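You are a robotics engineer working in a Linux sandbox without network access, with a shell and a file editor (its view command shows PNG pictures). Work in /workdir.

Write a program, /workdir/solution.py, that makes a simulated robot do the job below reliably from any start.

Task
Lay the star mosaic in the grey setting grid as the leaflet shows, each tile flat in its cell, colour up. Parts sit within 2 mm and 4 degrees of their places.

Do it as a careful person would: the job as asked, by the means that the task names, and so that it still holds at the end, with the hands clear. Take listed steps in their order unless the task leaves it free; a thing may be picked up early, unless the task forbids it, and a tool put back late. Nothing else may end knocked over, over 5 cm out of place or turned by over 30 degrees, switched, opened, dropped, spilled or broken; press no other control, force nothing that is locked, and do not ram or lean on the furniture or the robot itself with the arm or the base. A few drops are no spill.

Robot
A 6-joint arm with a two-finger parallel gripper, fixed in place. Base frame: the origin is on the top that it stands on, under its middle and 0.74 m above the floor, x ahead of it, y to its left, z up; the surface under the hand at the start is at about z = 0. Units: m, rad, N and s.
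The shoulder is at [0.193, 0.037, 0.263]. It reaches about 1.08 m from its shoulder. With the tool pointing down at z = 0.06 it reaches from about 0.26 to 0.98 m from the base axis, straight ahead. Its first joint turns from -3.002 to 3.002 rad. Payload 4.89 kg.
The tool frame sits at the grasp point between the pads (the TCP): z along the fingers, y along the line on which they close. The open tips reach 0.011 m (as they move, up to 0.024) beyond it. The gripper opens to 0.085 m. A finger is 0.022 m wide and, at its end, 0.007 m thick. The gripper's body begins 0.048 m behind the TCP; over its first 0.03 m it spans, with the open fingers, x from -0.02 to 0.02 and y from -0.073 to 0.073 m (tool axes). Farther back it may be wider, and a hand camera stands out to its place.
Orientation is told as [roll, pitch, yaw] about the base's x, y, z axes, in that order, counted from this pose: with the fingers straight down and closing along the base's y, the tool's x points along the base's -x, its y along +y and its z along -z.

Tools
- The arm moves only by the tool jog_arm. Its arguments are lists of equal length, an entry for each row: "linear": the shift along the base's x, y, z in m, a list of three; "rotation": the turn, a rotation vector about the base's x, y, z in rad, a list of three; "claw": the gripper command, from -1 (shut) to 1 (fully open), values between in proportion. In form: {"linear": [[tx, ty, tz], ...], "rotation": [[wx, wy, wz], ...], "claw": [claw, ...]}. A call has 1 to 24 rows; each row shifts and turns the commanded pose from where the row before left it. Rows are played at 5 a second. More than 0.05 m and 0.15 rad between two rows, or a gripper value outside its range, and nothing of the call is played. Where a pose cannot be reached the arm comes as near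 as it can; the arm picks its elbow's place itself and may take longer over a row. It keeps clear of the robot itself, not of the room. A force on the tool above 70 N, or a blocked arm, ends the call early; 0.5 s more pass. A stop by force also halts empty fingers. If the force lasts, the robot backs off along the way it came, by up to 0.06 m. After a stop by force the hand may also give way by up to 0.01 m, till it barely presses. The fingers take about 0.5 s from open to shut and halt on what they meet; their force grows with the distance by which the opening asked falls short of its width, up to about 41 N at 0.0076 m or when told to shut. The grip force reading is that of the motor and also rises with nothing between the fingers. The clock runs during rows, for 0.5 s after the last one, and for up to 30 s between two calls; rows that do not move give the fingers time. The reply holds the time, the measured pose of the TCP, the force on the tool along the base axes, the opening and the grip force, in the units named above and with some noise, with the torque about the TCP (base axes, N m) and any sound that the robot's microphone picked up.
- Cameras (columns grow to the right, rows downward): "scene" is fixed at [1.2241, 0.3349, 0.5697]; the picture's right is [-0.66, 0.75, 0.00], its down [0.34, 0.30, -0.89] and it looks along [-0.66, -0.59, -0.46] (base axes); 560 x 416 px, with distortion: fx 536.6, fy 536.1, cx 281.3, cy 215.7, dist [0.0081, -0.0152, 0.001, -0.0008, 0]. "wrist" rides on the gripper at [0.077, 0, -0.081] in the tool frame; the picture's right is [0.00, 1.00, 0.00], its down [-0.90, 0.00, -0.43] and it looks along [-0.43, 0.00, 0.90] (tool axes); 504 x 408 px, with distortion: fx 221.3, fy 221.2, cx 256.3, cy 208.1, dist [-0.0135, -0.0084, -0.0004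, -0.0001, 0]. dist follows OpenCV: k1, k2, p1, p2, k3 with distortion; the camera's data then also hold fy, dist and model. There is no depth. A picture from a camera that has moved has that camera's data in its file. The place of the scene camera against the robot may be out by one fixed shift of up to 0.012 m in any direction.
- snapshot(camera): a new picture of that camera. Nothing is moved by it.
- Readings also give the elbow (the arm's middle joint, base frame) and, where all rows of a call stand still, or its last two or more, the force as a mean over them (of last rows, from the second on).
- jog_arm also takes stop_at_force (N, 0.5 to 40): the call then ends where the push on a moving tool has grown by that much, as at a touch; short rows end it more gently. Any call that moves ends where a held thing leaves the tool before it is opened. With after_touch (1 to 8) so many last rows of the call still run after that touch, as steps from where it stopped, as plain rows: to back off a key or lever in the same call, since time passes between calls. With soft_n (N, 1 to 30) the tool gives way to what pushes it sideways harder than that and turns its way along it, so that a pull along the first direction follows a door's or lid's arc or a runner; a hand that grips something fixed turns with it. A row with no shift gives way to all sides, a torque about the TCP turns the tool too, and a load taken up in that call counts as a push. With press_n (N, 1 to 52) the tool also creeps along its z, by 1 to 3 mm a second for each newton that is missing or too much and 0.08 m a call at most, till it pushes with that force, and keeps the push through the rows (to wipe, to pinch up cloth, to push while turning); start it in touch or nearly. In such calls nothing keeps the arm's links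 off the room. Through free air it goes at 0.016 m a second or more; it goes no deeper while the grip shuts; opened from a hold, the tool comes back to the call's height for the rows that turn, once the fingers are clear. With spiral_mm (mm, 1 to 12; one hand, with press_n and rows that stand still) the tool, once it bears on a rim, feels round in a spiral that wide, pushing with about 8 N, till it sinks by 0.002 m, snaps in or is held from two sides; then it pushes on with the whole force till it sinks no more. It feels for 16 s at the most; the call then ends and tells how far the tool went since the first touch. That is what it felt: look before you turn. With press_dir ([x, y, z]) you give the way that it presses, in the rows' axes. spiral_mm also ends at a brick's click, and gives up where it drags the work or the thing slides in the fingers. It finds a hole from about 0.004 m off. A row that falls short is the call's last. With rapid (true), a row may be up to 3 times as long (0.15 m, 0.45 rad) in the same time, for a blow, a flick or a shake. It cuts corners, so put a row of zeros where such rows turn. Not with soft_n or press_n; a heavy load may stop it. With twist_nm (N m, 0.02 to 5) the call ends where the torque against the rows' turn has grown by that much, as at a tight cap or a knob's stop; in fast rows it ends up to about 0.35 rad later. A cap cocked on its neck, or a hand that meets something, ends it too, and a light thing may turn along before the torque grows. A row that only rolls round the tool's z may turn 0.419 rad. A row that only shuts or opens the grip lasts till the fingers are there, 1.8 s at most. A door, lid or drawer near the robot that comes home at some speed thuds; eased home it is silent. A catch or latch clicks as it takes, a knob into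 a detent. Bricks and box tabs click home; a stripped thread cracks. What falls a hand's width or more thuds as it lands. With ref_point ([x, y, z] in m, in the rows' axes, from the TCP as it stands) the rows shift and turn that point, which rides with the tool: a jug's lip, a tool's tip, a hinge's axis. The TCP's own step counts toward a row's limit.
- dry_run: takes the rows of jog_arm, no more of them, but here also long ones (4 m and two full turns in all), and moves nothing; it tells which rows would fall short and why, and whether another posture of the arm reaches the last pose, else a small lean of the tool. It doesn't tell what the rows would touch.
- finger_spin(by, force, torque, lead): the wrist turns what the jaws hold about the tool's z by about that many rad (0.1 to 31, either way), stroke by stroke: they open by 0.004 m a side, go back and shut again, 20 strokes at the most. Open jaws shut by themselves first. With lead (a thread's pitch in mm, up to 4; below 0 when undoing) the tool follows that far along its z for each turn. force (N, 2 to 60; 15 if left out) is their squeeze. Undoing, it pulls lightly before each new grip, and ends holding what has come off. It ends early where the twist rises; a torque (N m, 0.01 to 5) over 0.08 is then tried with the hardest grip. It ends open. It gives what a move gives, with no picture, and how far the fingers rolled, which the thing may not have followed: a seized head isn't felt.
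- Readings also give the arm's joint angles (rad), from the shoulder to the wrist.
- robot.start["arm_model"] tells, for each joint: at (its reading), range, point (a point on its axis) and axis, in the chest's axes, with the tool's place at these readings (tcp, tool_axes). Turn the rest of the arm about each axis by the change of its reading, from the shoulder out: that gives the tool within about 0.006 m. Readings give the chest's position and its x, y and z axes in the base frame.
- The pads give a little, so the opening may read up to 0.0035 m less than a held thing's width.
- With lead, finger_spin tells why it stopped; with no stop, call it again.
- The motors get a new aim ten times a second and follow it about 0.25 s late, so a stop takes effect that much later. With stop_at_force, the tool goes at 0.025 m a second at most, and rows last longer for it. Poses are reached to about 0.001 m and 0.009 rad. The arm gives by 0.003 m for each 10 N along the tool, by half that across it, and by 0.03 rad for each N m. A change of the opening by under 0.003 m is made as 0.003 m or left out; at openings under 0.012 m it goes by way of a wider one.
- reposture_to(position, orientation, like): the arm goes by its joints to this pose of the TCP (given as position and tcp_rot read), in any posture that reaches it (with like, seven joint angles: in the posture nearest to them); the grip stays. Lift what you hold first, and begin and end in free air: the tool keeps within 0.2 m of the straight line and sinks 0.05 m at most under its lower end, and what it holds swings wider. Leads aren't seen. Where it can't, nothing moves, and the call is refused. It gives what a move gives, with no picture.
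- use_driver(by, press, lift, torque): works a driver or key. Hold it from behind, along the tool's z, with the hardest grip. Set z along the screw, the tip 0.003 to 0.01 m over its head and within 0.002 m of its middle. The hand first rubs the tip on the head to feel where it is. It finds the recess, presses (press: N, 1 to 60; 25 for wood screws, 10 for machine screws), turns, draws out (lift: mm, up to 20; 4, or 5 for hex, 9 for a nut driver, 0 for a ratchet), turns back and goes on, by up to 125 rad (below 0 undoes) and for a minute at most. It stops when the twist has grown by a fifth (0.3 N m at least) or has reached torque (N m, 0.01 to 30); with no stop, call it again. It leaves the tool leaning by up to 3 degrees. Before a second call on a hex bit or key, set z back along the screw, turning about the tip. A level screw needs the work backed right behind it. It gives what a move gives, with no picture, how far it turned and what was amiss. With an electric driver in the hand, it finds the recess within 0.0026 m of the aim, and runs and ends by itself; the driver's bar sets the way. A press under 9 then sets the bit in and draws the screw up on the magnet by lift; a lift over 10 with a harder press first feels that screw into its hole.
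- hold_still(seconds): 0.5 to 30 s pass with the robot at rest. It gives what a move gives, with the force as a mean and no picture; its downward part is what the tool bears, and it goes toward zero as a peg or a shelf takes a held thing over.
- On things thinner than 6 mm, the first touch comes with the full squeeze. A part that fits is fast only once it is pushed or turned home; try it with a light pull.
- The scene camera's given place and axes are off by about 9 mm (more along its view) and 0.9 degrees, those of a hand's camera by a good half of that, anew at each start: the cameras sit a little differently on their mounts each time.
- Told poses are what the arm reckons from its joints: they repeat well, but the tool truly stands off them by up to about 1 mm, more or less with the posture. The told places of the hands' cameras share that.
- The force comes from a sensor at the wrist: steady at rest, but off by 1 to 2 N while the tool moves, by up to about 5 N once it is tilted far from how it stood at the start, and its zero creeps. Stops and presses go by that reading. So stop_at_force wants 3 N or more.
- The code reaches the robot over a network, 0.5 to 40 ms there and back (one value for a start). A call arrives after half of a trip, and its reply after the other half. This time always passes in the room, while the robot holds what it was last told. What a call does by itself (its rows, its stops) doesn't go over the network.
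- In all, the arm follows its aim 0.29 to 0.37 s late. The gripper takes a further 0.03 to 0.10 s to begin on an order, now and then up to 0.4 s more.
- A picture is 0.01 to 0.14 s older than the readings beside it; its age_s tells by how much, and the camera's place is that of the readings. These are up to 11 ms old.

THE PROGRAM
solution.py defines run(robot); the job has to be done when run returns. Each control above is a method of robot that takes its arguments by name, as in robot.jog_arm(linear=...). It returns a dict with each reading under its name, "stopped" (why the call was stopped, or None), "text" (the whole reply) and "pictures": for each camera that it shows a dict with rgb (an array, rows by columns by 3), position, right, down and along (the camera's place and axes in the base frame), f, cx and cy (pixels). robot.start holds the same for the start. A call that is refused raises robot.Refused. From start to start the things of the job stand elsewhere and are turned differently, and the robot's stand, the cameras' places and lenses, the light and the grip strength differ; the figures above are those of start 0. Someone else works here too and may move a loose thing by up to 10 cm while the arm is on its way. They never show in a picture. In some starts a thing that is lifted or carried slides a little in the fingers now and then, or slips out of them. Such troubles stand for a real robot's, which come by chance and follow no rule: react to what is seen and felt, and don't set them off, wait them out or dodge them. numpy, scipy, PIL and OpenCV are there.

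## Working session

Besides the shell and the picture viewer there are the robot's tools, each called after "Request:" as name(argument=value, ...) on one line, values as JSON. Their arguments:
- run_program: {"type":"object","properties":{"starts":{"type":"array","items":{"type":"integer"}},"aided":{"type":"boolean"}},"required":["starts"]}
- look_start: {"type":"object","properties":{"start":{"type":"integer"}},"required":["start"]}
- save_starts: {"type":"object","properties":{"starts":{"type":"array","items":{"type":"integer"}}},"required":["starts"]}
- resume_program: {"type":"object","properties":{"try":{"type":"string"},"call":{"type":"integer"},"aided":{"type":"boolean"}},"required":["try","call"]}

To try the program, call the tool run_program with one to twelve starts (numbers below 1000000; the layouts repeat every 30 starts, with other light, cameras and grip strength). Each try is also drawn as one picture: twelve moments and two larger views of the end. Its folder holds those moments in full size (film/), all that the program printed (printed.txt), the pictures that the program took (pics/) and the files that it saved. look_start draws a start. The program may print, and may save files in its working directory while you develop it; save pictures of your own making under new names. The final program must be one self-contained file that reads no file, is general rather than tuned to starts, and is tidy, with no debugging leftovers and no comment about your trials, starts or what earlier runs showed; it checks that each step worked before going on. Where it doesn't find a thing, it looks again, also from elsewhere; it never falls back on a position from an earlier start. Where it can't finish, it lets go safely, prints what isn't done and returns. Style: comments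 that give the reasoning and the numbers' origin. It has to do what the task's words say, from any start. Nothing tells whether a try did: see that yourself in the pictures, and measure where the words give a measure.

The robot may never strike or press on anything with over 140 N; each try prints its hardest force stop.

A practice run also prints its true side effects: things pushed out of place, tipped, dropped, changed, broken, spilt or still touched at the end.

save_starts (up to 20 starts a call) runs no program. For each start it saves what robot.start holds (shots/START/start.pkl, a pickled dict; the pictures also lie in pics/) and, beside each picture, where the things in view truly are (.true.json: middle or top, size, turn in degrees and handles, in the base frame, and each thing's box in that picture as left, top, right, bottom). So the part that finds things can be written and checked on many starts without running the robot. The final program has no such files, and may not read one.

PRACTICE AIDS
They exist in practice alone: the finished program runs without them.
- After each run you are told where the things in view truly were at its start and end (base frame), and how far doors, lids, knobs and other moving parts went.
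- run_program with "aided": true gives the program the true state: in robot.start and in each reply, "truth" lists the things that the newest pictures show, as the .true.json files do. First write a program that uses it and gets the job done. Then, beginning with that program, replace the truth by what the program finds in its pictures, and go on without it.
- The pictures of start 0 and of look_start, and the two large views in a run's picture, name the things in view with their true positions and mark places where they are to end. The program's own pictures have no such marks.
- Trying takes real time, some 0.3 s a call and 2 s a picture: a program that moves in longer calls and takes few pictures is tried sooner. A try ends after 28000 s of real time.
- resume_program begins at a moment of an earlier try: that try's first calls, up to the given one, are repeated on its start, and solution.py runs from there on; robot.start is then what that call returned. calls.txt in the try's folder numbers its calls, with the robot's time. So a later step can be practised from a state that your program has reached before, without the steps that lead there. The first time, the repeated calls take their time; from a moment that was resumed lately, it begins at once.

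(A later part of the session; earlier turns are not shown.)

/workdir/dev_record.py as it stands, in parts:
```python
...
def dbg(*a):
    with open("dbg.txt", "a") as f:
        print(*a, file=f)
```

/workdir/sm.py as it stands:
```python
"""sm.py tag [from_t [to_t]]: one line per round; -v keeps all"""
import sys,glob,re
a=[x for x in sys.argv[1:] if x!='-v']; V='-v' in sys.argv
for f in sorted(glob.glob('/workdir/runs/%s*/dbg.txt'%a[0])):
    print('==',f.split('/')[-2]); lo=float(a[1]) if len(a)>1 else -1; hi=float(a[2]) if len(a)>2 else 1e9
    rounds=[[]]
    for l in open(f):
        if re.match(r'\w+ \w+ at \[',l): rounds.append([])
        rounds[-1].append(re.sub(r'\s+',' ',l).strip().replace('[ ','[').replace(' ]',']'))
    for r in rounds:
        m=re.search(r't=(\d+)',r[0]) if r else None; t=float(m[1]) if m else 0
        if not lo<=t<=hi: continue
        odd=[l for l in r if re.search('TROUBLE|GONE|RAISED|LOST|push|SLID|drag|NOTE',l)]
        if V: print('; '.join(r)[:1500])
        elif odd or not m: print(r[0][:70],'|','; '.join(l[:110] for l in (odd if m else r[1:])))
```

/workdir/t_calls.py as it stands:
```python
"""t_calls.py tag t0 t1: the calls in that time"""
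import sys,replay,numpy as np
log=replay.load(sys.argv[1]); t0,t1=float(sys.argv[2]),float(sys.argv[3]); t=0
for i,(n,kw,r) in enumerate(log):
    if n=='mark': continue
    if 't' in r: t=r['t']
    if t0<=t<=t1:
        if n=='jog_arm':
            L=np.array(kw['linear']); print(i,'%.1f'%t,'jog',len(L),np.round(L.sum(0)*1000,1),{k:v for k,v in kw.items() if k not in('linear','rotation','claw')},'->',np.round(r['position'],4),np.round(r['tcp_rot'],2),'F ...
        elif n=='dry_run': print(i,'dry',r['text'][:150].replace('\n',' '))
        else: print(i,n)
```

Request:
run_program(starts=[61,69,72,74,107,111,112,115,116,92])

```text
start 61: the program ran to its end; ended at 979 s after 594 calls; force stops 0; side effects: none; picture: runs/019_start61/film.png
truly, at the start (base frame, m): mosaic setting grid middle [0.511, -0.14, 0.014], turned -92.0 degrees; diamond tile middle [0.698, -0.341, 0.017], turned -1.0 degrees; diamond tile middle [0.758, -0.38, 0.017], turned 177.0 degrees; diamond tile middle [0.822, -0.275, 0.017], turned -179.0 degrees; diamond tile middle [0.928, -0.361, 0.016], turned 115.0 degrees; diamond tile middle [0.915, -0.205, 0.017], turned -100.0 degrees; diamond tile middle [0.703, -0.25, 0.017], turned 114.0 degrees; diamond tile middle [0.822, -0.38, 0.017], turned -179.0 degrees; diamond tile middle [0.939, -0.283, 0.015], turned 91.0 degrees; triangle tile middle [0.727, -0.187, 0.017], turned 99.0 degrees; triangle tile middle [0.825, -0.143, 0.017], turned 84.0 degrees; triangle tile middle [0.931, -0.115, 0.008], turned 138.0 degrees; triangle tile middle [0.712, -0.104, 0.01], turned -16.0 degrees; square tile middle [0.243, -0.395, 0.017], turned 132.0 degrees; square tile middle [0.177, -0.175, 0.017], turned 177.0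 degrees; square tile middle [0.245, -0.127, 0.016], turned 76.0 degrees
truly, at the end (base frame, m): mosaic setting grid middle [0.511, -0.14, 0.014], turned -92.0 degrees; diamond tile middle [0.497, -0.1, 0.032], turned 21.0 degrees; diamond tile middle [0.472, -0.155, 0.032], turned 111.0 degrees; diamond tile middle [0.527, -0.18, 0.032], turned -159.0 degrees; diamond tile middle [0.551, -0.125, 0.032], turned 111.0 degrees; diamond tile middle [0.473, -0.123, 0.032], turned -114.0 degrees; diamond tile middle [0.529, -0.1, 0.032], turned 156.0 degrees; diamond tile middle [0.494, -0.178, 0.032], turned 156.0 degrees; diamond tile middle [0.55, -0.157, 0.032], turned 65.0 degrees; triangle tile middle [0.514, -0.077, 0.032], turned 89.0 degrees; triangle tile middle [0.449, -0.138, 0.032], turned 179.0 degrees; triangle tile middle [0.509, -0.202, 0.032], turned -92.0 degrees; triangle tile middle [0.574, -0.141, 0.032], turned -1.0 degrees; square tile middle [0.568, -0.085, 0.032], turned 178.0 degrees; square tile middle [0.458, -0.083, 0.032], turned 178.0 degrees; square tile middle [0.565, -0.196, 0.032], turned -2.0 degrees
Stopped, as no further green bar is to be found. Not laid: 2 x green bar

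start 69: the program ran to its end; ended at 990 s after 610 calls; force stops 0; side effects: none; picture: runs/019_start69/film.png
truly, at the start (base frame, m): mosaic setting grid middle [0.358, 0.081, 0.014], turned -46.0 degrees; diamond tile middle [0.269, 0.261, 0.017], turned -43.0 degrees; diamond tile middle [0.32, 0.401, 0.017], turned 133.0 degrees; diamond tile middle [0.179, 0.352, 0.017], turned -44.0 degrees; diamond tile middle [0.213, 0.516, 0.017], turned 72.0 degrees; diamond tile middle [0.344, 0.335, 0.017], turned -43.0 degrees; diamond tile middle [0.224, 0.306, 0.017], turned -48.0 degrees; diamond tile middle [0.253, 0.426, 0.017], turned -44.0 degrees; diamond tile middle [0.135, 0.418, 0.017], turned -93.0 degrees; triangle tile middle [0.117, 0.192, 0.014], turned -52.0 degrees; triangle tile middle [0.093, 0.254, 0.017], turned 105.0 degrees; triangle tile middle [-0.001, 0.295, 0.008], turned -124.0 degrees; triangle tile middle [0.031, 0.368, 0.012], turned 121.0 degrees; square tile middle [0.62, -0.118, 0.017], turned 98.0 degrees; square tile middle [0.6, -0.195, 0.017], turned 123.0 degrees; square tile middle [0.425, -0.135, 0.013], turned -179.0 degrees
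truly, at the end (base frame, m): mosaic setting grid middle [0.358, 0.081, 0.014], turned -46.0 degrees; diamond tile middle [0.341, 0.043, 0.032], turned -24.0 degrees; diamond tile middle [0.319, 0.099, 0.032], turned 66.0 degrees; diamond tile middle [0.397, 0.064, 0.032], turned -114.0 degrees; diamond tile middle [0.375, 0.12, 0.032], turned -24.0 degrees; diamond tile middle [0.318, 0.066, 0.032], turned -68.0 degrees; diamond tile middle [0.374, 0.041, 0.032], turned 21.0 degrees; diamond tile middle [0.398, 0.097, 0.032], turned -69.0 degrees; diamond tile middle [0.343, 0.121, 0.032], turned -158.0 degrees; triangle tile middle [0.313, 0.038, 0.032], turned -136.0 degrees; triangle tile middle [0.403, 0.125, 0.032], turned 43.0 degrees; triangle tile middle [0.315, 0.126, 0.032], turned 134.0 degrees; triangle tile middle [0.401, 0.036, 0.032], turned -46.0 degrees; square tile middle [0.36, 0.16, 0.032], turned 134.0 degrees; square tile middle [0.279, 0.083, 0.032], turned 134.0 degrees; square tile middle [0.437, 0.08, 0.032], turned -136.0 degrees
The mosaic is laid.

start 72: the program ran to its end; ended at 720 s after 470 calls; force stops 0; side effects: none; picture: runs/019_start72/film.png
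truly, at the start (base frame, m): mosaic setting grid middle [0.385, 0.084, 0.014], turned -48.0 degrees; diamond tile middle [0.167, 0.242, 0.017], turned 139.0 degrees; diamond tile middle [0.298, 0.381, 0.017], turned -48.0 degrees; diamond tile middle [0.179, 0.374, 0.017], turned 131.0 degrees; diamond tile middle [0.218, 0.496, 0.017], turned 138.0 degrees; diamond tile middle [0.36, 0.346, 0.017], turned 41.0 degrees; diamond tile middle [0.224, 0.306, 0.017], turned -48.0 degrees; diamond tile middle [0.253, 0.426, 0.017], turned -44.0 degrees; diamond tile middle [0.105, 0.447, 0.014], turned 12.0 degrees; triangle tile middle [0.294, 0.278, 0.017], turned 126.0 degrees; triangle tile middle [0.005, 0.279, 0.008], turned 99.0 degrees; triangle tile middle [0.104, 0.283, 0.017], turned -44.0 degrees; triangle tile middle [0.049, 0.388, 0.008], turned 151.0 degrees; square tile middle [0.577, -0.164, 0.017], turned 85.0 degrees; square tile middle [0.694, -0.2, 0.015], turned 138.0 degrees; square tile middle [0.517, -0.128, 0.017], turned -44.0 degrees
truly, at the end (base frame, m): mosaic setting grid middle [0.386, 0.083, 0.014], turned -48.0 degrees; diamond tile middle [0.404, 0.123, 0.032], turned 155.0 degrees; diamond tile middle [0.367, 0.045, 0.032], turned -25.0 degrees; diamond tile middle [0.424, 0.066, 0.032], turned 65.0 degrees; diamond tile middle [0.347, 0.102, 0.032], turned 65.0 degrees; diamond tile middle [0.36, 0.346, 0.017], turned 41.0 degrees; diamond tile middle [0.34, 0.226, 0.008], turned -57.0 degrees; diamond tile middle [0.426, 0.098, 0.032], turned -71.0 degrees; diamond tile middle [0.371, 0.123, 0.032], turned 20.0 degrees; triangle tile middle [0.294, 0.278, 0.017], turned 126.0 degrees; triangle tile middle [0.005, 0.279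, 0.008], turned 99.0 degrees; triangle tile middle [0.104, 0.283, 0.017], turned -44.0 degrees; triangle tile middle [0.049, 0.388, 0.008], turned 151.0 degrees; square tile middle [0.577, -0.164, 0.017], turned 85.0 degrees; square tile middle [0.694, -0.2, 0.015], turned 138.0 degrees; square tile middle [0.517, -0.128, 0.017], turned -44.0 degrees
Stopped, as trying again does not help. Not laid: 2 x yellow diamond, 4 x white triangle, 4 x red square, 4 x green bar

start 74: the program ran to its end; ended at 369 s after 252 calls; force stops 0; side effects: none; picture: runs/019_start74/film.png
truly, at the start (base frame, m): mosaic setting grid middle [0.508, -0.255, 0.014], turned 3.0 degrees; diamond tile middle [0.771, -0.424, 0.017], turned -1.0 degrees; diamond tile middle [0.76, -0.534, 0.016], turned 20.0 degrees; diamond tile middle [0.935, -0.367, 0.015], turned 82.0 degrees; diamond tile middle [0.699, -0.222, 0.015], turned -161.0 degrees; diamond tile middle [0.694, -0.48, 0.017], turned -178.0 degrees; diamond tile middle [0.801, -0.202, 0.008], turned 83.0 degrees; diamond tile middle [0.693, -0.395, 0.017], turned 51.0 degrees; diamond tile middle [0.942, -0.448, 0.013], turned 42.0 degrees; triangle tile middle [0.947, -0.294, 0.008], turned 167.0 degrees; triangle tile middle [0.703, -0.306, 0.017], turned 41.0 degrees; triangle tile middle [0.848, -0.345, 0.017], turned 8.0 degrees; triangle tile middle [0.94, -0.208, 0.008], turned 155.0 degrees; square tile middle [0.11, -0.275, 0.017], turned -178.0 degrees; square tile middle [0.188, -0.412, 0.017], turned 63.0 degrees; square tile middle [0.302, -0.284, 0.017], turned 117.0 degrees
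truly, at the end (base frame, m): mosaic setting grid middle [0.508, -0.255, 0.014], turned 3.0 degrees; diamond tile middle [0.49, -0.217, 0.032], turned 25.0 degrees; diamond tile middle [0.76, -0.535, 0.016], turned 20.0 degrees; diamond tile middle [0.469, -0.274, 0.032], turned 115.0 degrees; diamond tile middle [0.526, -0.294, 0.032], turned -155.0 degrees; diamond tile middle [0.694, -0.48, 0.017], turned -178.0 degrees; diamond tile middle [0.801, -0.202, 0.008], turned 83.0 degrees; diamond tile middle [0.693, -0.395, 0.017], turned 51.0 degrees; diamond tile middle [0.942, -0.448, 0.013], turned 42.0 degrees; triangle tile middle [0.947, -0.294, 0.008], turned 167.0 degrees; triangle tile middle [0.703, -0.306, 0.017], turned 41.0 degrees; triangle tile middle [0.848, -0.345, 0.017], turned 8.0 degrees; triangle tile middle [0.94, -0.208, 0.008], turned 155.0 degrees; square tile middle [0.11, -0.275, 0.017], turned -178.0 degrees; square tile middle [0.188, -0.412, 0.017], turned 63.0 degrees; square tile middle [0.302, -0.284, 0.017], turned 117.0 degrees
Stopped, as trying again does not help. Not laid: 1 x blue diamond, 4 x yellow diamond, 4 x white triangle, 4 x red square, 4 x green bar

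start 107: the program ran to its end; ended at 566 s after 365 calls; force stops 0; side effects: none; picture: runs/019_start107/film.png
truly, at the start (base frame, m): mosaic setting grid middle [0.352, 0.051, 0.014], turned -135.0 degrees; diamond tile middle [0.269, 0.261, 0.017], turned -43.0 degrees; diamond tile middle [0.298, 0.381, 0.017], turned -48.0 degrees; diamond tile middle [0.179, 0.352, 0.017], turned -44.0 degrees; diamond tile middle [0.208, 0.471, 0.017], turned -46.0 degrees; diamond tile middle [0.344, 0.335, 0.017], turned -43.0 degrees; diamond tile middle [0.224, 0.306, 0.017], turned -48.0 degrees; diamond tile middle [0.073, 0.284, 0.017], turned 79.0 degrees; diamond tile middle [0.102, 0.447, 0.014], turned -110.0 degrees; triangle tile middle [0.106, 0.196, 0.008], turned -135.0 degrees; triangle tile middle [0.15, 0.238, 0.017], turned -48.0 degrees; triangle tile middle [0.158, 0.134, 0.014], turned -115.0 degrees; triangle tile middle [0.052, 0.391, 0.012], turned -146.0 degrees; square tile middle [0.458, -0.172, 0.008], turned -142.0 degrees; square tile middle [0.565, -0.175, 0.017], turned -48.0 degrees; square tile middle [0.517, -0.128, 0.017], turned -44.0 degrees
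truly, at the end (base frame, m): mosaic setting grid middle [0.352, 0.051, 0.014], turned -135.0 degrees; diamond tile middle [0.337, 0.013, 0.032], turned -22.0 degrees; diamond tile middle [0.313, 0.068, 0.032], turned -112.0 degrees; diamond tile middle [0.368, 0.091, 0.032], turned -22.0 degrees; diamond tile middle [0.391, 0.036, 0.032], turned -112.0 degrees; diamond tile middle [0.313, 0.035, 0.032], turned 113.0 degrees; diamond tile middle [0.323, 0.217, 0.008], turned -48.0 degrees; diamond tile middle [0.336, 0.09, 0.032], turned 23.0 degrees; diamond tile middle [0.369, 0.012, 0.032], turned -157.0 degrees; triangle tile middle [0.106, 0.196, 0.008], turned -135.0 degrees; triangle tile middle [0.15, 0.238, 0.017], turned -48.0 degrees; triangle tile middle [0.158, 0.134, 0.014], turned -115.0 degrees; triangle tile middle [0.051, 0.391, 0.012], turned -146.0 degrees; square tile middle [0.458, -0.172, 0.008], turned -142.0 degrees; square tile middle [0.565, -0.175, 0.017], turned -48.0 degrees; square tile middle [0.517, -0.128, 0.017], turned -44.0 degrees
Stopped, as trying again does not help. Not laid: 1 x yellow diamond, 4 x white triangle, 4 x red square, 4 x green bar

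start 111: the program ran to its end; ended at 394 s after 261 calls; force stops 0; side effects: none; picture: runs/019_start111/film.png
truly, at the start (base frame, m): mosaic setting grid middle [0.506, -0.377, 0.014], turned 176.0 degrees; diamond tile middle [0.712, -0.373, 0.017], turned -179.0 degrees; diamond tile middle [0.716, -0.492, 0.017], turned -121.0 degrees; diamond tile middle [0.916, -0.29, 0.017], turned 116.0 degrees; diamond tile middle [0.886, -0.48, 0.017], turned 179.0 degrees; diamond tile middle [0.763, -0.257, 0.017], turned -172.0 degrees; diamond tile middle [0.758, -0.375, 0.017], turned 177.0 degrees; diamond tile middle [0.822, -0.298, 0.017], turned 170.0 degrees; diamond tile middle [0.685, -0.234, 0.017], turned 164.0 degrees; triangle tile middle [0.931, -0.537, 0.012], turned -172.0 degrees; triangle tile middle [0.937, -0.213, 0.008], turned -42.0 degrees; triangle tile middle [0.945, -0.427, 0.008], turned 174.0 degrees; triangle tile middle [0.857, -0.2, 0.008], turned -4.0 degrees; square tile middle [0.088, -0.284, 0.017], turned 102.0 degrees; square tile middle [0.17, -0.297, 0.017], turned 93.0 degrees; square tile middle [0.278, -0.195, 0.008], turned -60.0 degrees
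truly, at the end (base frame, m): mosaic setting grid middle [0.506, -0.377, 0.014], turned 176.0 degrees; diamond tile middle [0.493, -0.337, 0.032], turned -162.0 degrees; diamond tile middle [0.519, -0.418, 0.032], turned -162.0 degrees; diamond tile middle [0.546, -0.364, 0.032], turned 108.0 degrees; diamond tile middle [0.465, -0.391, 0.032], turned 108.0 degrees; diamond tile middle [0.543, -0.396, 0.032], turned -117.0 degrees; diamond tile middle [0.468, -0.358, 0.032], turned -117.0 degrees; diamond tile middle [0.487, -0.415, 0.032], turned 153.0 degrees; diamond tile middle [0.525, -0.34, 0.032], turned 152.0 degrees; triangle tile middle [0.931, -0.538, 0.012], turned -171.0 degrees; triangle tile middle [0.937, -0.213, 0.008], turned -42.0 degrees; triangle tile middle [0.945, -0.427, 0.008], turned 174.0 degrees; triangle tile middle [0.724, -0.289, 0.017], turned 44.0 degrees; square tile middle [0.088, -0.284, 0.017], turned 102.0 degrees; square tile middle [0.17, -0.297, 0.017], turned 93.0 degrees; square tile middle [0.278, -0.195, 0.008], turned -60.0 degrees
Stopped, as no further white triangle is to be found. Not laid: 4 x white triangle, 4 x red square, 4 x green bar

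start 112: the program ran to its end; ended at 955 s after 619 calls; force stops 0; side effects: none; picture: runs/019_start112/film.png
truly, at the start (base frame, m): mosaic setting grid middle [0.499, 0.062, 0.014], turned 139.0 degrees; diamond tile middle [0.34, 0.19, 0.017], turned -43.0 degrees; diamond tile middle [0.369, 0.31, 0.017], turned -48.0 degrees; diamond tile middle [0.194, 0.262, 0.017], turned -140.0 degrees; diamond tile middle [0.301, 0.422, 0.017], turned 152.0 degrees; diamond tile middle [0.414, 0.265, 0.017], turned -43.0 degrees; diamond tile middle [0.183, 0.169, 0.017], turned -54.0 degrees; diamond tile middle [0.324, 0.355, 0.017], turned -44.0 degrees; diamond tile middle [0.194, 0.398, 0.014], turned 14.0 degrees; triangle tile middle [0.136, 0.221, 0.017], turned -125.0 degrees; triangle tile middle [0.051, 0.243, 0.008], turned 30.0 degrees; triangle tile middle [0.209, 0.078, 0.008], turned 70.0 degrees; triangle tile middle [0.14, 0.332, 0.015], turned 80.0 degrees; square tile middle [0.71, -0.239, 0.017], turned -66.0 degrees; square tile middle [0.64, -0.26, 0.017], turned -50.0 degrees; square tile middle [0.578, -0.168, 0.017], turned 29.0 degrees
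truly, at the end (base frame, m): mosaic setting grid middle [0.499, 0.062, 0.014], turned 139.0 degrees; diamond tile middle [0.513, 0.103, 0.032], turned -19.0 degrees; diamond tile middle [0.459, 0.076, 0.032], turned -109.0 degrees; diamond tile middle [0.486, 0.023, 0.032], turned 162.0 degrees; diamond tile middle [0.539, 0.049, 0.032], turned 72.0 degrees; diamond tile middle [0.461, 0.044, 0.032], turned -63.0 degrees; diamond tile middle [0.518, 0.024, 0.032], turned -153.0 degrees; diamond tile middle [0.537, 0.081, 0.032], turned -63.0 degrees; diamond tile middle [0.48, 0.1, 0.032], turned 27.0 degrees; triangle tile middle [0.458, 0.015, 0.032], turned -131.0 degrees; triangle tile middle [0.54, 0.11, 0.032], turned 49.0 degrees; triangle tile middle [0.452, 0.103, 0.032], turned 139.0 degrees; triangle tile middle [0.547, 0.021, 0.032], turned -41.0 degrees; square tile middle [0.578, 0.068, 0.032], turned -41.0 degrees; square tile middle [0.505, -0.015, 0.032], turned -41.0 degrees; square tile middle [0.421, 0.056, 0.032], turned 49.0 degrees
The mosaic is laid.

start 115: the program ran to its end; ended at 882 s after 567 calls; force stops 0; side effects: none; picture: runs/019_start115/film.png
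truly, at the start (base frame, m): mosaic setting grid middle [0.511, -0.324, 0.014], turned -179.0 degrees; diamond tile middle [0.93, -0.501, 0.016], turned 132.0 degrees; diamond tile middle [0.758, -0.48, 0.017], turned 177.0 degrees; diamond tile middle [0.822, -0.375, 0.017], turned -179.0 degrees; diamond tile middle [0.944, -0.381, 0.008], turned -173.0 degrees; diamond tile middle [0.829, -0.28, 0.017], turned 175.0 degrees; diamond tile middle [0.726, -0.36, 0.017], turned -153.0 degrees; diamond tile middle [0.826, -0.512, 0.017], turned 90.0 degrees; diamond tile middle [0.936, -0.212, 0.013], turned 129.0 degrees; triangle tile middle [0.685, -0.444, 0.017], turned 56.0 degrees; triangle tile middle [0.763, -0.274, 0.017], turned 177.0 degrees; triangle tile middle [0.792, -0.199, 0.008], turned -136.0 degrees; triangle tile middle [0.92, -0.297, 0.017], turned 86.0 degrees; square tile middle [0.165, -0.3, 0.017], turned -98.0 degrees; square tile middle [0.058, -0.341, 0.013], turned 98.0 degrees; square tile middle [0.243, -0.275, 0.017], turned -179.0 degrees
truly, at the end (base frame, m): mosaic setting grid middle [0.511, -0.324, 0.014], turned -179.0 degrees; diamond tile middle [0.472, -0.342, 0.032], turned 114.0 degrees; diamond tile middle [0.495, -0.286, 0.032], turned -156.0 degrees; diamond tile middle [0.529, -0.364, 0.032], turned -156.0 degrees; diamond tile middle [0.551, -0.308, 0.032], turned -66.0 degrees; diamond tile middle [0.527, -0.285, 0.032], turned 158.0 degrees; diamond tile middle [0.496, -0.364, 0.032], turned 159.0 degrees; diamond tile middle [0.472, -0.309, 0.032], turned -111.0 degrees; diamond tile middle [0.551, -0.34, 0.032], turned 69.0 degrees; triangle tile middle [0.574, -0.324, 0.032], turned 1.0 degrees; triangle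 tile middle [0.449, -0.326, 0.032], turned -179.0 degrees; triangle tile middle [0.513, -0.388, 0.032], turned -89.0 degrees; triangle tile middle [0.51, -0.262, 0.032], turned 91.0 degrees; square tile middle [0.568, -0.379, 0.032], turned -89.0 degrees; square tile middle [0.566, -0.268, 0.032], turned 91.0 degrees; square tile middle [0.457, -0.381, 0.032], turned -179.0 degrees
The mosaic is laid.

start 116: the program ran to its end; ended at 1331 s after 732 calls; force stops 0; side effects: none; picture: runs/019_start116/film.png
truly, at the start (base frame, m): mosaic setting grid middle [0.328, -0.102, 0.014], turned -83.0 degrees; diamond tile middle [0.375, 0.094, 0.017], turned -88.0 degrees; diamond tile middle [0.451, 0.344, 0.008], turned -95.0 degrees; diamond tile middle [0.375, 0.222, 0.017], turned -89.0 degrees; diamond tile middle [0.48, 0.286, 0.017], turned -91.0 degrees; diamond tile middle [0.492, 0.16, 0.017], turned 102.0 degrees; diamond tile middle [0.375, 0.158, 0.017], turned -93.0 degrees; diamond tile middle [0.215, 0.212, 0.014], turned -64.0 degrees; diamond tile middle [0.368, 0.312, 0.017], turned -160.0 degrees; triangle tile middle [0.197, 0.126, 0.008], turned 37.0 degrees; triangle tile middle [0.29, 0.088, 0.017], turned 133.0 degrees; triangle tile middle [0.286, 0.219, 0.017], turned 5.0 degrees; triangle tile middle [0.219, 0.317, 0.015], turned 111.0 degrees; square tile middle [0.274, -0.5, 0.017], turned -88.0 degrees; square tile middle [0.274, -0.433, 0.017], turned -93.0 degrees; square tile middle [0.381, -0.497, 0.017], turned -30.0 degrees
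truly, at the end (base frame, m): mosaic setting grid middle [0.328, -0.102, 0.014], turned -83.0 degrees; diamond tile middle [0.349, -0.139, 0.032], turned -150.0 degrees; diamond tile middle [0.291, -0.123, 0.032], turned 119.0 degrees; diamond tile middle [0.365, -0.081, 0.032], turned -61.0 degrees; diamond tile middle [0.307, -0.066, 0.032], turned -151.0 degrees; diamond tile middle [0.339, -0.061, 0.032], turned -15.0 degrees; diamond tile middle [0.286, -0.091, 0.032], turned -105.0 degrees; diamond tile middle [0.37, -0.114, 0.032], turned -106.0 degrees; diamond tile middle [0.317, -0.143, 0.032], turned 165.0 degrees; triangle tile middle [0.39, -0.095, 0.032], turned 7.0 degrees; triangle tile middle [0.32, -0.04, 0.032], turned 97.0 degrees; triangle tile middle [0.335, -0.165, 0.032], turned -83.0 degrees; triangle tile middle [0.266, -0.11, 0.032], turned -173.0 degrees; square tile middle [0.376, -0.04, 0.032], turned 7.0 degrees; square tile middle [0.279, -0.164, 0.032], turned -83.0 degrees; square tile middle [0.389, -0.15, 0.032], turned 7.0 degrees
The mosaic is laid.

start 92: the program ran to its end; ended at 1383 s after 801 calls; force stops 1, the hardest at 70 N; side effects: none; picture: runs/019_start92/film.png
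truly, at the start (base frame, m): mosaic setting grid middle [0.373, 0.089, 0.014], turned -48.0 degrees; diamond tile middle [0.269, 0.261, 0.017], turned -43.0 degrees; diamond tile middle [0.298, 0.381, 0.017], turned -48.0 degrees; diamond tile middle [0.179, 0.352, 0.017], turned -44.0 degrees; diamond tile middle [0.247, 0.517, 0.015], turned -64.0 degrees; diamond tile middle [0.109, 0.419, 0.017], turned -15.0 degrees; diamond tile middle [0.224, 0.306, 0.017], turned -48.0 degrees; diamond tile middle [0.253, 0.426, 0.017], turned -44.0 degrees; diamond tile middle [0.169, 0.477, 0.017], turned -160.0 degrees; triangle tile middle [0.151, 0.137, 0.008], turned 39.0 degrees; triangle tile middle [0.114, 0.283, 0.017], turned 152.0 degrees; triangle tile middle [0.068, 0.214, 0.008], turned 53.0 degrees; triangle tile middle [0.034, 0.354, 0.017], turned -154.0 degrees; square tile middle [0.612, -0.222, 0.017], turned -43.0 degrees; square tile middle [0.565, -0.175, 0.017], turned -48.0 degrees; square tile middle [0.517, -0.128, 0.017], turned -44.0 degrees
truly, at the end (base frame, m): mosaic setting grid middle [0.374, 0.089, 0.014], turned -48.0 degrees; diamond tile middle [0.355, 0.051, 0.032], turned -26.0 degrees; diamond tile middle [0.411, 0.071, 0.032], turned -116.0 degrees; diamond tile middle [0.392, 0.128, 0.032], turned -26.0 degrees; diamond tile middle [0.334, 0.108, 0.032], turned -116.0 degrees; diamond tile middle [0.387, 0.049, 0.032], turned 19.0 degrees; diamond tile middle [0.334, 0.076, 0.032], turned -71.0 degrees; diamond tile middle [0.413, 0.103, 0.032], turned -71.0 degrees; diamond tile middle [0.36, 0.13, 0.032], turned -161.0 degrees; triangle tile middle [0.415, 0.043, 0.032], turned -48.0 degrees; triangle tile middle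 [0.332, 0.136, 0.032], turned 132.0 degrees; triangle tile middle [0.421, 0.131, 0.032], turned 42.0 degrees; triangle tile middle [0.327, 0.048, 0.032], turned -138.0 degrees; square tile middle [0.378, 0.168, 0.032], turned 42.0 degrees; square tile middle [0.295, 0.094, 0.032], turned -48.0 degrees; square tile middle [0.369, 0.012, 0.032], turned -48.0 degrees
The mosaic is laid.
```

```bash
cd /workdir; for d in runs/019_*; do n=$(grep -c "grip " $d/dbg.txt); s=$(grep -c "left the tool\|slipped" $d/dbg.txt); echo $d grips $n slips $s raised $(grep -c RAISED $d/dbg.txt) bug $(grep -c BUG $d/dbg.txt) slid $(python - <<E
import re
n=0
for l in open('$d/dbg.txt'):
    m=re.match(r'\s+held (\S+) .* loose (\S+) ',l)
    if m and float(m[2])>float(m[1])+.08 or m and float(m[1])<.5: n+=1
print(n)
E
); done; python sm.py 019_start61 | cut -c1-260; python sm.py 019_start69| cut -c1-260
```

```text
runs/019_start107 grips 10 slips 1 raised 0 bug 0 slid 1
runs/019_start111 grips 10 slips 0 raised 0 bug 0 slid 0
runs/019_start112 grips 28 slips 1 raised 0 bug 0 slid 7
runs/019_start115 grips 26 slips 0 raised 0 bug 0 slid 2
runs/019_start116 grips 31 slips 3 raised 0 bug 0 slid 7
runs/019_start61 grips 27 slips 2 raised 0 bug 0 slid 1
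runs/019_start69 grips 28 slips 2 raised 0 bug 0 slid 4
runs/019_start72 grips 10 slips 1 raised 0 bug 0 slid 2
runs/019_start74 grips 5 slips 0 raised 0 bug 0 slid 1
runs/019_start92 grips 35 slips 4 raised 0 bug 0 slid 1
== 019_start61
calibrated 7 0.98 | gauge -0.82 level 24.0; mount [0.0056 0.0087 -0.0105 0.0057 0.0012 -0.0106] [0.5111 -0.1394 0.0234] [0.0057 -0.0022 1.5453]; [[0.18, 0.82, 0.84, 0.83, 0.63], [0.51, 0.66, 0.62, 0.72], [0.6, 0.84, 0.82, 0.85], [0.76, 0.76, 0.55], [0.8, 
yellow diamond at [0.94 -0.281 0.024] t=307 f0 0.51 | TROUBLE the fingers did not close on the sides of the yellow diamond
red square at [0.245 -0.399 0.017] t=578 f0 0.76 | TROUBLE the red square has slipped out of the fingers
green bar at [0.128 -0.419 0.025] t=856 f0 0.80 | TROUBLE the arm did not get through: stopped in row 6: the held thing left the tool; the commanded pose is now
green bar at [0.127 -0.421 0.02] t=875 f1 1.00 | TROUBLE the arm did not get through: None; TROUBLE the arm did not get through: None; TROUBLE the arm did not get through: None; TROUBLE the arm did not get through: None; TROUBLE the arm did not get through: No
green bar at [0.005 -0.44 0.014] t=945 f0 1.00 | GONE
green bar at [0.301 -0.327 0.019] t=945 f0 0.79 | GONE
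green bar at [0.375 -0.014 0.015] t=945 f0 0.11 | GONE
== 019_start69
calibrated 7 0.90 | gauge 0.80 level 24.0; body 0.53 tilt 45 glaze 0.00; body 0.46 tilt 28 glaze 0.08; body 0.48 tilt 23 glaze 0.95; mount [-0.0002 0.0014 -0.0042 0.0012 -0.0012 0.0032] [0.3582 0.0814 0.0243] [-3.600e-03 -2.000e-04 7.607e-01]; [[0.8, 0.74, 0.8
white triangle at [-0.064 0.352 0.018] t=461 f0 1.00 | TROUBLE the arm did not get through: stopped in row 9: the held thing left the tool; the commanded pose is now
green bar at [0.627 -0.023 0.021] t=792 f0 0.85 | TROUBLE the arm did not get through: stopped in row 5: the held thing left the tool; the commanded pose is now
```

```bash
cd /workdir; python t_calls.py 019_start61 868 946 | cut -c1-250 | head -50; python sm.py 019_start61 850 950 -v | cut -c1-700
```

```text
547 868.1 jog 10 [  0.1   0.  -14.1] {'stop_at_force': 4} -> [ 0.1266 -0.4211  0.0389] [ 0.    0.   -1.36] F [1.7, 0.1, -0.6] w 0.0289 None
548 869.5 jog 2 [0. 0. 0.] {} -> [ 0.1265 -0.421   0.039 ] [ 0.    0.   -1.37] F [1.8, 0.7, -0.8] w 0.0179 None
549 871.1 jog 6 [ 0.3 -0.1 64.1] {} -> [ 0.127  -0.4204  0.1034] [ 0.    0.   -1.36] F [1.8, -0.4, -2.2] w 0.0095 stopped in row 6: the held thing left the tool; the commanded pose is now the measured one
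550 872.2 jog 2 [0. 0. 0.] {} -> [ 0.1268 -0.4205  0.1033] [ 0.    0.   -1.37] F [1.7, -0.4, -2.3] w 0.0095 None
551 873.6 jog 2 [0. 0. 0.] {} -> [ 0.1268 -0.4205  0.1032] [ 0.    0.   -1.37] F [1.7, -0.5, -2.0] w 0.0156 None
552 874.7 jog 2 [0. 0. 0.] {} -> [ 0.1268 -0.4206  0.1033] [ 0.    0.   -1.37] F [1.8, -0.5, -2.1] w 0.0156 None
553 dry every row is in reach
554 880.3 jog 24 [ 0.  -0.1 -3. ] {} -> [ 0.1271 -0.4207  0.1007] [ 0.   -0.    2.32] F [1.4, 0.2, -1.5] w 0.0289 None
555 882.2 jog 6 [ 0.   0.  -0.6] {} -> [ 0.127  -0.4211  0.0996] [ 0.   -0.    1.77] F [1.6, 0.5, -1.0] w 0.0289 None
556 snapshot
557 dry every row is in reach
558 886.7 jog 16 [-27.   -5.5  34. ] {} -> [ 0.1    -0.4264  0.1335] [ 0.    0.   -2.94] F [1.6, 0.0, -1.9] w 0.0851 None
559 snapshot
560 dry every row is in reach
561 892.4 jog 21 [-28.  -26.4 -13.1] {} -> [ 0.0719 -0.4526  0.1206] [ 0.    0.   -2.15] F [1.5, -0.6, -0.7] w 0.0851 None
562 snapshot
563 dry every row is in reach
564 899.2 jog 22 [42.1 28.6  0. ] {} -> [ 0.1138 -0.4241  0.1206] [0.   0.   0.21] F [1.1, -1.0, -1.6] w 0.0851 None
565 snapshot
566 dry every row is in reach
567 904.6 jog 17 [-29.9 -29.7 -21. ] {} -> [ 0.0841 -0.454   0.0997] [ 0.04  0.28 -1.52] F [1.4, 0.5, -1.1] w 0.0296 None
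568 909.4 jog 14 [  1.7  18.4 -62.3] {'stop_at_force': 4} -> [ 0.0861 -0.4354  0.0372] [ 0.04  0.28 -1.51] F [1.9, -0.6, -0.8] w 0.0296 None
569 910.7 jog 2 [0. 0. 0.] {} -> [ 0.086  -0.4354  0.0373] [ 0.04  0.28 -1.51] F [1.6, -0.8, -0.4] w 0.0179 None
570 912.6 jog 6 [ -1.8 -18.4  62.3] {} -> [ 0.0836 -0.4532  0.0994] [ 0.04  0.28 -1.51] F [2.1, -0.2, -2.8] w 0.0179 None
571 dry every row is in reach
572 918.3 jog 24 [-51.9   3.2  30.4] {} -> [ 0.0323 -0.4502  0.1301] [ 0.78 -0.36  2.18] F [3.9, -2.0, -0.7] w 0.0179 None
573 920.0 jog 5 [ -2.   15.4 -33.2] {} -> [ 0.0307 -0.4352  0.0971] [0.98 0.   1.88] F [4.0, -2.3, -1.3] w 0.0179 None
574 925.1 jog 17 [ -0.1   0.  -70. ] {'stop_at_force': 4} -> [ 0.0304 -0.4348  0.0309] [0.98 0.01 1.88] F [4.2, -2.3, -1.4] w 0.0179 stopped in row 17: the force on the tool changed by as much as was asked; the commanded pose now lie
575 926.2 jog 2 [0. 0. 0.] {} -> [ 0.0303 -0.4347  0.0312] [0.98 0.01 1.88] F [3.5, -1.6, 1.4] w 0.0239 None
576 927.5 jog 2 [0. 0. 0.] {} -> [ 0.0295 -0.4353  0.033 ] [0.97 0.02 1.88] F [1.0, -3.5, 6.9] w 0.0308 None
577 929.4 jog 7 [87.2 28.9 62.2] {} -> [ 0.1053 -0.4101  0.0855] [0.98 0.01 1.88] F [3.5, -2.0, -0.1] w 0.0319 None
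578 930.7 jog 2 [0. 0. 0.] {} -> [ 0.1052 -0.41    0.0855] [0.98 0.01 1.89] F [3.4, -1.9, -0.3] w 0.038 None
579 931.6 jog 2 [15.3  5.1 10.9] {} -> [ 0.1079 -0.4086  0.0882] [0.98 0.01 1.89] F [4.1, -2.2, -0.9] w 0.038 None
580 932.9 jog 2 [0. 0. 0.] {} -> [ 0.1079 -0.4086  0.0881] [0.98 0.01 1.89] F [3.9, -2.1, -0.6] w 0.0441 None
581 933.9 jog 2 [14.5  4.9 10.3] {} -> [ 0.1105 -0.4082  0.0905] [0.98 0.01 1.9 ] F [3.3, -2.3, -0.6] w 0.0441 None
582 935.2 jog 2 [0. 0. 0.] {} -> [ 0.1105 -0.4082  0.0904] [0.98 0.01 1.9 ] F [3.2, -2.3, -1.0] w 0.0502 None
583 936.1 jog 2 [14.   4.9 10. ] {} -> [ 0.1128 -0.4073  0.0938] [0.98 0.01 1.9 ] F [3.8, -2.2, -1.0] w 0.0502 None
584 937.2 jog 2 [0. 0. 0.] {} -> [ 0.1128 -0.4072  0.0937] [0.98 0.01 1.91] F [3.7, -2.0, -1.1] w 0.0559 None
585 938.1 jog 2 [11.8  4.2  8.5] {} -> [ 0.1162 -0.4054  0.0972] [0.97 0.   1.92] F [3.6, -2.2, -1.2] w 0.0559 None
586 939.4 jog 2 [0. 0. 0.] {} -> [ 0.1162 -0.4054  0.0972] [0.97 0.   1.92] F [3.7, -2.1, -1.1] w 0.0619 None
587 940.3 jog 2 [9.1 3.3 6.7] {} -> [ 0.1188 -0.405   0.0999] [0.97 0.   1.92] F [4.0, -2.6, -0.6] w 0.0619 None
588 941.6 jog 2 [0. 0. 0.] {} -> [ 0.1187 -0.405   0.0999] [0.97 0.01 1.92] F [4.0, -2.4, -1.3] w 0.068 None
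589 942.5 jog 2 [7.6 2.8 5.6] {} -> [ 0.121  -0.404   0.1027] [0.97 0.01 1.93] F [4.2, -1.9, -0.7] w 0.068 None
590 943.8 jog 2 [0. 0. 0.] {} -> [ 0.121  -0.404   0.1027] [0.97 0.01 1.93] F [4.0, -2.0, -0.4] w 0.0741 None
591 945.1 jog 2 [5.8 2.2 4.3] {} -> [ 0.1252 -0.402   0.1069] [0.97 0.01 1.94] F [3.8, -2.6, -0.6] w 0.0745 None
== 019_start61
green bar at [0.128 -0.419 0.025] t=856 f0 0.80; try 0.0 1.00 0.94 1 tilt 0 low 7.7; felt 1.0 top 24.7 fit 0.87; grip up 1 cost 0.00 0.0179 23.9 [0.1 -0.3 -0.] tilt 0; TROUBLE the arm did not get through: stopped in row 6: the held thing left the tool; the commanded pose is now the measured one
green bar at [0.127 -0.421 0.02] t=875 f1 1.00; body 0.73 tilt 176 glaze 0.00; body 0.71 tilt 86 glaze 0.01; body 0.71 tilt 125 glaze 0.13; follow 0.01 2 tilt 0; body 0.81 tilt 175 glaze 0.26; follow 0.00 0 tilt 5; body 0.89 tilt 178 glaze 0.00; body 0.92 tilt 80 glaze 0.02; body 0.96 tilt 175 glaze 0.00; body 0.89 tilt 178 glaze 0.00; body 0.86 tilt 177 glaze 0.00; follow 0.00 0 tilt 6; body 0.94 tilt 175 glaze 0.24; grip 1 cost 5.10 0.0179 25.7 [-0. 0.2 -0.] tilt 17; park [0.012 -0.44 0.] True -3.9; TROUBLE the arm did not get through: None; TROUBLE the arm did not get through: None; TROUBLE the arm did not get through: None; TROUBLE the arm did not get through: None; TROUBLE the arm did n
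green bar at [0.005 -0.44 0.014] t=945 f0 1.00; GONE
green bar at [0.301 -0.327 0.019] t=945 f0 0.79; GONE
green bar at [0.375 -0.014 0.015] t=945 f0 0.11; GONE
```

```bash
cd /workdir; for t in 72 74 107 111; do python sm.py 019_start$t 1 2000 | cut -c1-200 | head -24; done
```

```text
== 019_start72
blue diamond at [0.297 0.382 0.027] t=153 f0 0.80 | TROUBLE nothing is to be felt where a face should be
blue diamond at [0.298 0.381 0.026] t=164 f1 1.00 | TROUBLE a finger met something beside the blue diamond
yellow diamond at [0.224 0.306 0.024] t=299 f0 0.77 | TROUBLE the arm did not get through: stopped in row 7: the held thing left the tool; the commanded pose is now
yellow diamond at [0.381 0.182 0.044] t=321 f0 1.00 | TROUBLE a yellow diamond cannot be reached
yellow diamond at [0.34 0.231 0.018] t=328 f1 1.00 | TROUBLE a yellow diamond cannot be reached
yellow diamond at [0.338 0.23 0.022] t=366 f2 1.00 | TROUBLE a yellow diamond cannot be reached
yellow diamond at [0.36 0.35 0.02] t=378 f0 0.71 | TROUBLE a yellow diamond cannot be reached
yellow diamond at [0.36 0.347 0.025] t=393 f1 1.00 | TROUBLE a yellow diamond cannot be reached
yellow diamond at [0.36 0.346 0.026] t=404 f2 1.00 | TROUBLE a yellow diamond cannot be reached
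yellow diamond at [0.341 0.23 0.022] t=485 f3 1.00 | TROUBLE a yellow diamond cannot be reached
yellow diamond at [0.36 0.347 0.026] t=500 f3 1.00 | TROUBLE a yellow diamond cannot be reached
yellow diamond at [0.341 0.231 0.024] t=512 f4 1.00 | TROUBLE a yellow diamond cannot be reached
yellow diamond at [0.36 0.347 0.025] t=524 f4 1.00 | TROUBLE a yellow diamond cannot be reached
yellow diamond at [0.338 0.258 0.05] t=538 f0 0.42 | GONE
yellow diamond at [0.338 0.23 0.022] t=559 f5 1.00 | TROUBLE a yellow diamond cannot be reached
yellow diamond at [0.36 0.347 0.025] t=570 f5 1.00 | TROUBLE a yellow diamond cannot be reached
yellow diamond at [0.34 0.232 0.02] t=582 f6 1.00 | TROUBLE the fingers did not close on the sides of the yellow diamond
yellow diamond at [0.359 0.348 0.024] t=611 f6 1.00 | TROUBLE a yellow diamond cannot be reached
yellow diamond at [0.338 0.231 0.025] t=622 f7 1.00 | TROUBLE a yellow diamond cannot be reached
yellow diamond at [0.359 0.347 0.023] t=634 f7 1.00 | TROUBLE a yellow diamond cannot be reached
yellow diamond at [0.346 0.255 0.05] t=649 f0 0.51 | GONE
yellow diamond at [0.34 0.226 0.016] t=667 f8 1.00 | TROUBLE a yellow diamond cannot be reached
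yellow diamond at [0.36 0.347 0.024] t=680 f8 1.00 | TROUBLE a yellow diamond cannot be reached
== 019_start74
blue diamond at [0.759 -0.543 0.015] t=202 f0 0.49 | TROUBLE a blue diamond cannot be reached
blue diamond at [0.759 -0.538 0.024] t=216 f1 1.00 | TROUBLE a blue diamond cannot be reached
blue diamond at [0.759 -0.538 0.024] t=231 f2 1.00 | TROUBLE a blue diamond cannot be reached
blue diamond at [0.759 -0.538 0.024] t=242 f3 1.00 | TROUBLE a blue diamond cannot be reached
blue diamond at [0.759 -0.538 0.024] t=253 f4 1.00 | TROUBLE a blue diamond cannot be reached
blue diamond at [0.759 -0.538 0.025] t=268 f5 1.00 | TROUBLE a blue diamond cannot be reached
blue diamond at [0.759 -0.538 0.025] t=279 f6 1.00 | TROUBLE a blue diamond cannot be reached
blue diamond at [0.759 -0.538 0.025] t=292 f7 1.00 | TROUBLE a blue diamond cannot be reached
blue diamond at [0.759 -0.538 0.025] t=305 f8 1.00 | TROUBLE a blue diamond cannot be reached
blue diamond at [0.759 -0.538 0.024] t=318 f9 1.00 | TROUBLE a blue diamond cannot be reached
blue diamond at [0.759 -0.538 0.023] t=328 f10 1.00 | TROUBLE a blue diamond cannot be reached
blue diamond at [0.759 -0.539 0.023] t=336 f11 1.00 | TROUBLE a blue diamond cannot be reached
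blue diamond at [0.759 -0.538 0.024] t=350 f12 1.00 | TROUBLE a blue diamond cannot be reached
blue diamond at [0.759 -0.538 0.025] t=360 f13 1.00 | TROUBLE a blue diamond cannot be reached
== 019_start107
yellow diamond at [0.221 0.308 0.028] t=371 f0 0.48 | TROUBLE the arm did not get through: stopped in row 6: the held thing left the tool; the commanded pose is now
yellow diamond at [0.356 0.171 0.044] t=391 f0 1.00 | TROUBLE a yellow diamond cannot be reached
yellow diamond at [0.321 0.215 0.018] t=411 f1 1.00 | TROUBLE a yellow diamond cannot be reached
yellow diamond at [0.324 0.218 0.024] t=424 f2 1.00 | TROUBLE a yellow diamond cannot be reached
yellow diamond at [0.321 0.216 0.025] t=437 f3 1.00 | TROUBLE a yellow diamond cannot be reached
yellow diamond at [0.324 0.218 0.024] t=450 f4 1.00 | TROUBLE a yellow diamond cannot be reached
yellow diamond at [0.322 0.216 0.022] t=463 f5 1.00 | TROUBLE a yellow diamond cannot be reached
yellow diamond at [0.324 0.218 0.025] t=476 f6 1.00 | TROUBLE a yellow diamond cannot be reached
yellow diamond at [0.324 0.218 0.024] t=488 f7 1.00 | TROUBLE a yellow diamond cannot be reached
yellow diamond at [0.323 0.218 0.022] t=502 f8 1.00 | TROUBLE a yellow diamond cannot be reached
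yellow diamond at [0.324 0.218 0.024] t=514 f9 1.00 | TROUBLE a yellow diamond cannot be reached
yellow diamond at [0.324 0.218 0.025] t=527 f10 1.00 | TROUBLE a yellow diamond cannot be reached
yellow diamond at [0.324 0.218 0.024] t=539 f11 1.00 | TROUBLE a yellow diamond cannot be reached
yellow diamond at [0.324 0.218 0.025] t=552 f12 1.00 | TROUBLE a yellow diamond cannot be reached
== 019_start111
white triangle at [0.853 -0.205 0.025] t=322 f0 0.79 | TROUBLE the arm did not get through: None; TROUBLE the arm did not get through: None; TROUBLE the arm did not get through: None; TROUBLE the arm 
white triangle at [0.725 -0.285 0.029] t=377 f0 1.00 | GONE
white triangle at [0.939 -0.426 0.026] t=377 f0 0.75 | GONE
white triangle at [0.931 -0.217 0.025] t=377 f0 0.73 | GONE
white triangle at [0.935 -0.538 0.02] t=377 f0 0.51 | GONE
```

```bash
cd /workdir; cat hook.py t_grasp.py; python t_calls.py 019_start107 405 437 | cut -c1-330 | head -40
```

```text
"""replay a run with its own solution.py up to robot time T, returning the Job"""
import sys,glob,types,replay,numpy as np
def upto(tag,T,quiet=True,patch=None):
    src=open(glob.glob('/workdir/runs/%s*/solution.py'%tag)[0]).read()
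    m=types.ModuleType('sol'); exec(compile(src,'sol','exec'),m.__dict__)
    m.dbg=(lambda *a:None) if quiet else print
    R=replay.Replay(tag); job=m.Job(R); views=[]
    look=m.Arm.look
    def hooked(self):
        v=look(self); v.t=self.reading['t']; views.append(v)
        if v.t>=T: raise replay.End('time')
        return v
    m.Arm.look=hooked
    try: job.prepare(R.start); job.lay_all()
    except replay.End as e: print(e)
    return m,job,views
import grab,lib,time,numpy as np
from lib import *
lib.dbg=lambda *a:None
def feasible(job,tile,n=3):
    arm=job.arm; t=time.time(); clutter=job.scene.clutter([]); out=[]; tot=0
    for grasp,posture in job.plans(tile):
        tot+=1; tool=tile.pose@grasp.tool
        fingers=tool(tip_points(grasp.width,grasp.opening)); rest=tool(np.vstack(hand_boxes(grasp.opening)[2:]+[HAND_BULK]))
        if clearance(np.vstack([fingers,rest]),clutter)<0 or rest[:,2].min()<.014: continue
        o=arm.outline(grasp.opening)
        if any(arm.clear_joints(p,posture,o) is None for p in(tool,tool.shifted(-STAND_OFF*tool.R[:,2]))): continue
        out.append((grasp,posture,tool))
    print(' ',len(out),'of',tot,'%.1fs'%(time.time()-t))
    for g,p,tool in out[:n]:
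        print('    cost %.2f post %d w %.0f tilt %.0f rel %.0f roll %.0f give %.1f low %.1f merit %.2f'%(g.cost,p,1000*g.width,np.degrees(tool.tilt),np.degrees(np.arccos(-g.held.R[2,2])),np.degrees(np.arcsin((g.tool.R[:,2]@g.held.R[1]))),1000*g.give,1000*tool(tip_points(g.width,g.opening))[:,2].min(),resting_turn(tile.kind,g.held,g.width)[1]))
if __name__=='__main__':
  k=KINDS[2]
  for tag,s,P in(('017_start47',(437,440),(.158,.134,.014)),('017_start47',(295,307),(.106,.196,.01)),('017_start51',(320,323),(.931,-.537,.012)),('017_start51',(263,274),(.945,-.427,.01))):
    job=grab.scene(tag); V=grab.views(tag,s); views=[V[i] for i in s]
    tile=Tile(k,flat_pose(np.array(P)+.008*UP,0),.5); job.scene.tiles=[tile]
    lib.dbg=lambda *a:print(*a,end=';')
    print(job.scene.measure(tile,views),np.round(tile.pose.p,3),np.round(tile.pose.R[:,2],2)); feasible(job,tile)
  for k in KINDS:
    for name,R in(('down',turn([np.pi,0,0])),('side',turn([-np.pi/2 if k is KINDS[2] else np.pi/2,0,0]))):
        p=Pose(turn_z(.4)@R,[.6,.1,0]); p=p.shifted(-p(k.solid)[:,2].min()*UP); print(k.name,name,end=''); feasible(job,Tile(k,p,1),1)
253 407.4 jog 20 [-14.2   7.6   1.3] {} -> [0.3153 0.2166 0.1386] [-0.07 -0.29  0.92] F [-0.2, -1.0, 0.4] w 0.0851 None
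254 snapshot
255 409.6 jog 2 [0. 0. 0.] {} -> [0.3153 0.2166 0.1385] [-0.07 -0.29  0.92] F [0.1, -1.2, 0.7] w 0.0851 None
256 410.7 jog 2 [0. 0. 0.] {} -> [0.3153 0.2166 0.1385] [-0.07 -0.29  0.92] F [0.0, -0.8, 0.2] w 0.0851 None
257 dry every row is in reach
258 412.6 jog 4 [22.2 20.7 -7.2] {} -> [0.3371 0.2375 0.1314] [-0.    0.    0.93] F [-1.2, -0.6, 0.4] w 0.0851 None
259 snapshot
260 dry every row is in reach
261 418.6 jog 24 [-25.8 -37.    8. ] {} -> [0.3117 0.2005 0.1397] [ 0.    0.   -2.84] F [0.0, 0.0, 0.5] w 0.0851 None
262 420.6 jog 7 [-7.4 -8.3  2. ] {} -> [0.3043 0.1921 0.1415] [ 0.    0.   -2.22] F [-0.6, 0.0, 0.7] w 0.0851 None
263 snapshot
264 423.4 jog 2 [0. 0. 0.] {} -> [0.3043 0.1921 0.1415] [ 0.    0.   -2.22] F [-0.5, -0.2, 0.8] w 0.0851 None
265 424.4 jog 2 [0. 0. 0.] {} -> [0.3043 0.1921 0.1415] [ 0.    0.   -2.22] F [-0.4, -0.1, 0.7] w 0.0851 None
266 dry every row is in reach
267 426.0 jog 2 [ 2.8  4.1 -4.1] {} -> [0.307  0.196  0.1373] [ 0.    0.   -2.22] F [-0.9, -0.3, 0.8] w 0.0851 None
268 snapshot
269 dry every row is in reach
270 431.9 jog 24 [28.2 35.2  1.5] {} -> [0.3352 0.2313 0.1388] [0.   0.   1.55] F [-0.5, -0.4, 0.4] w 0.0851 None
271 433.9 jog 7 [6.1 9.6 0.3] {} -> [0.3414 0.2406 0.1392] [0.   0.   0.93] F [-0.8, -0.4, 0.9] w 0.0851 None
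272 snapshot
273 436.4 jog 2 [0. 0. 0.] {} -> [0.3414 0.2406 0.1392] [0.   0.   0.93] F [-0.6, 0.0, 0.8] w 0.0851 None
```

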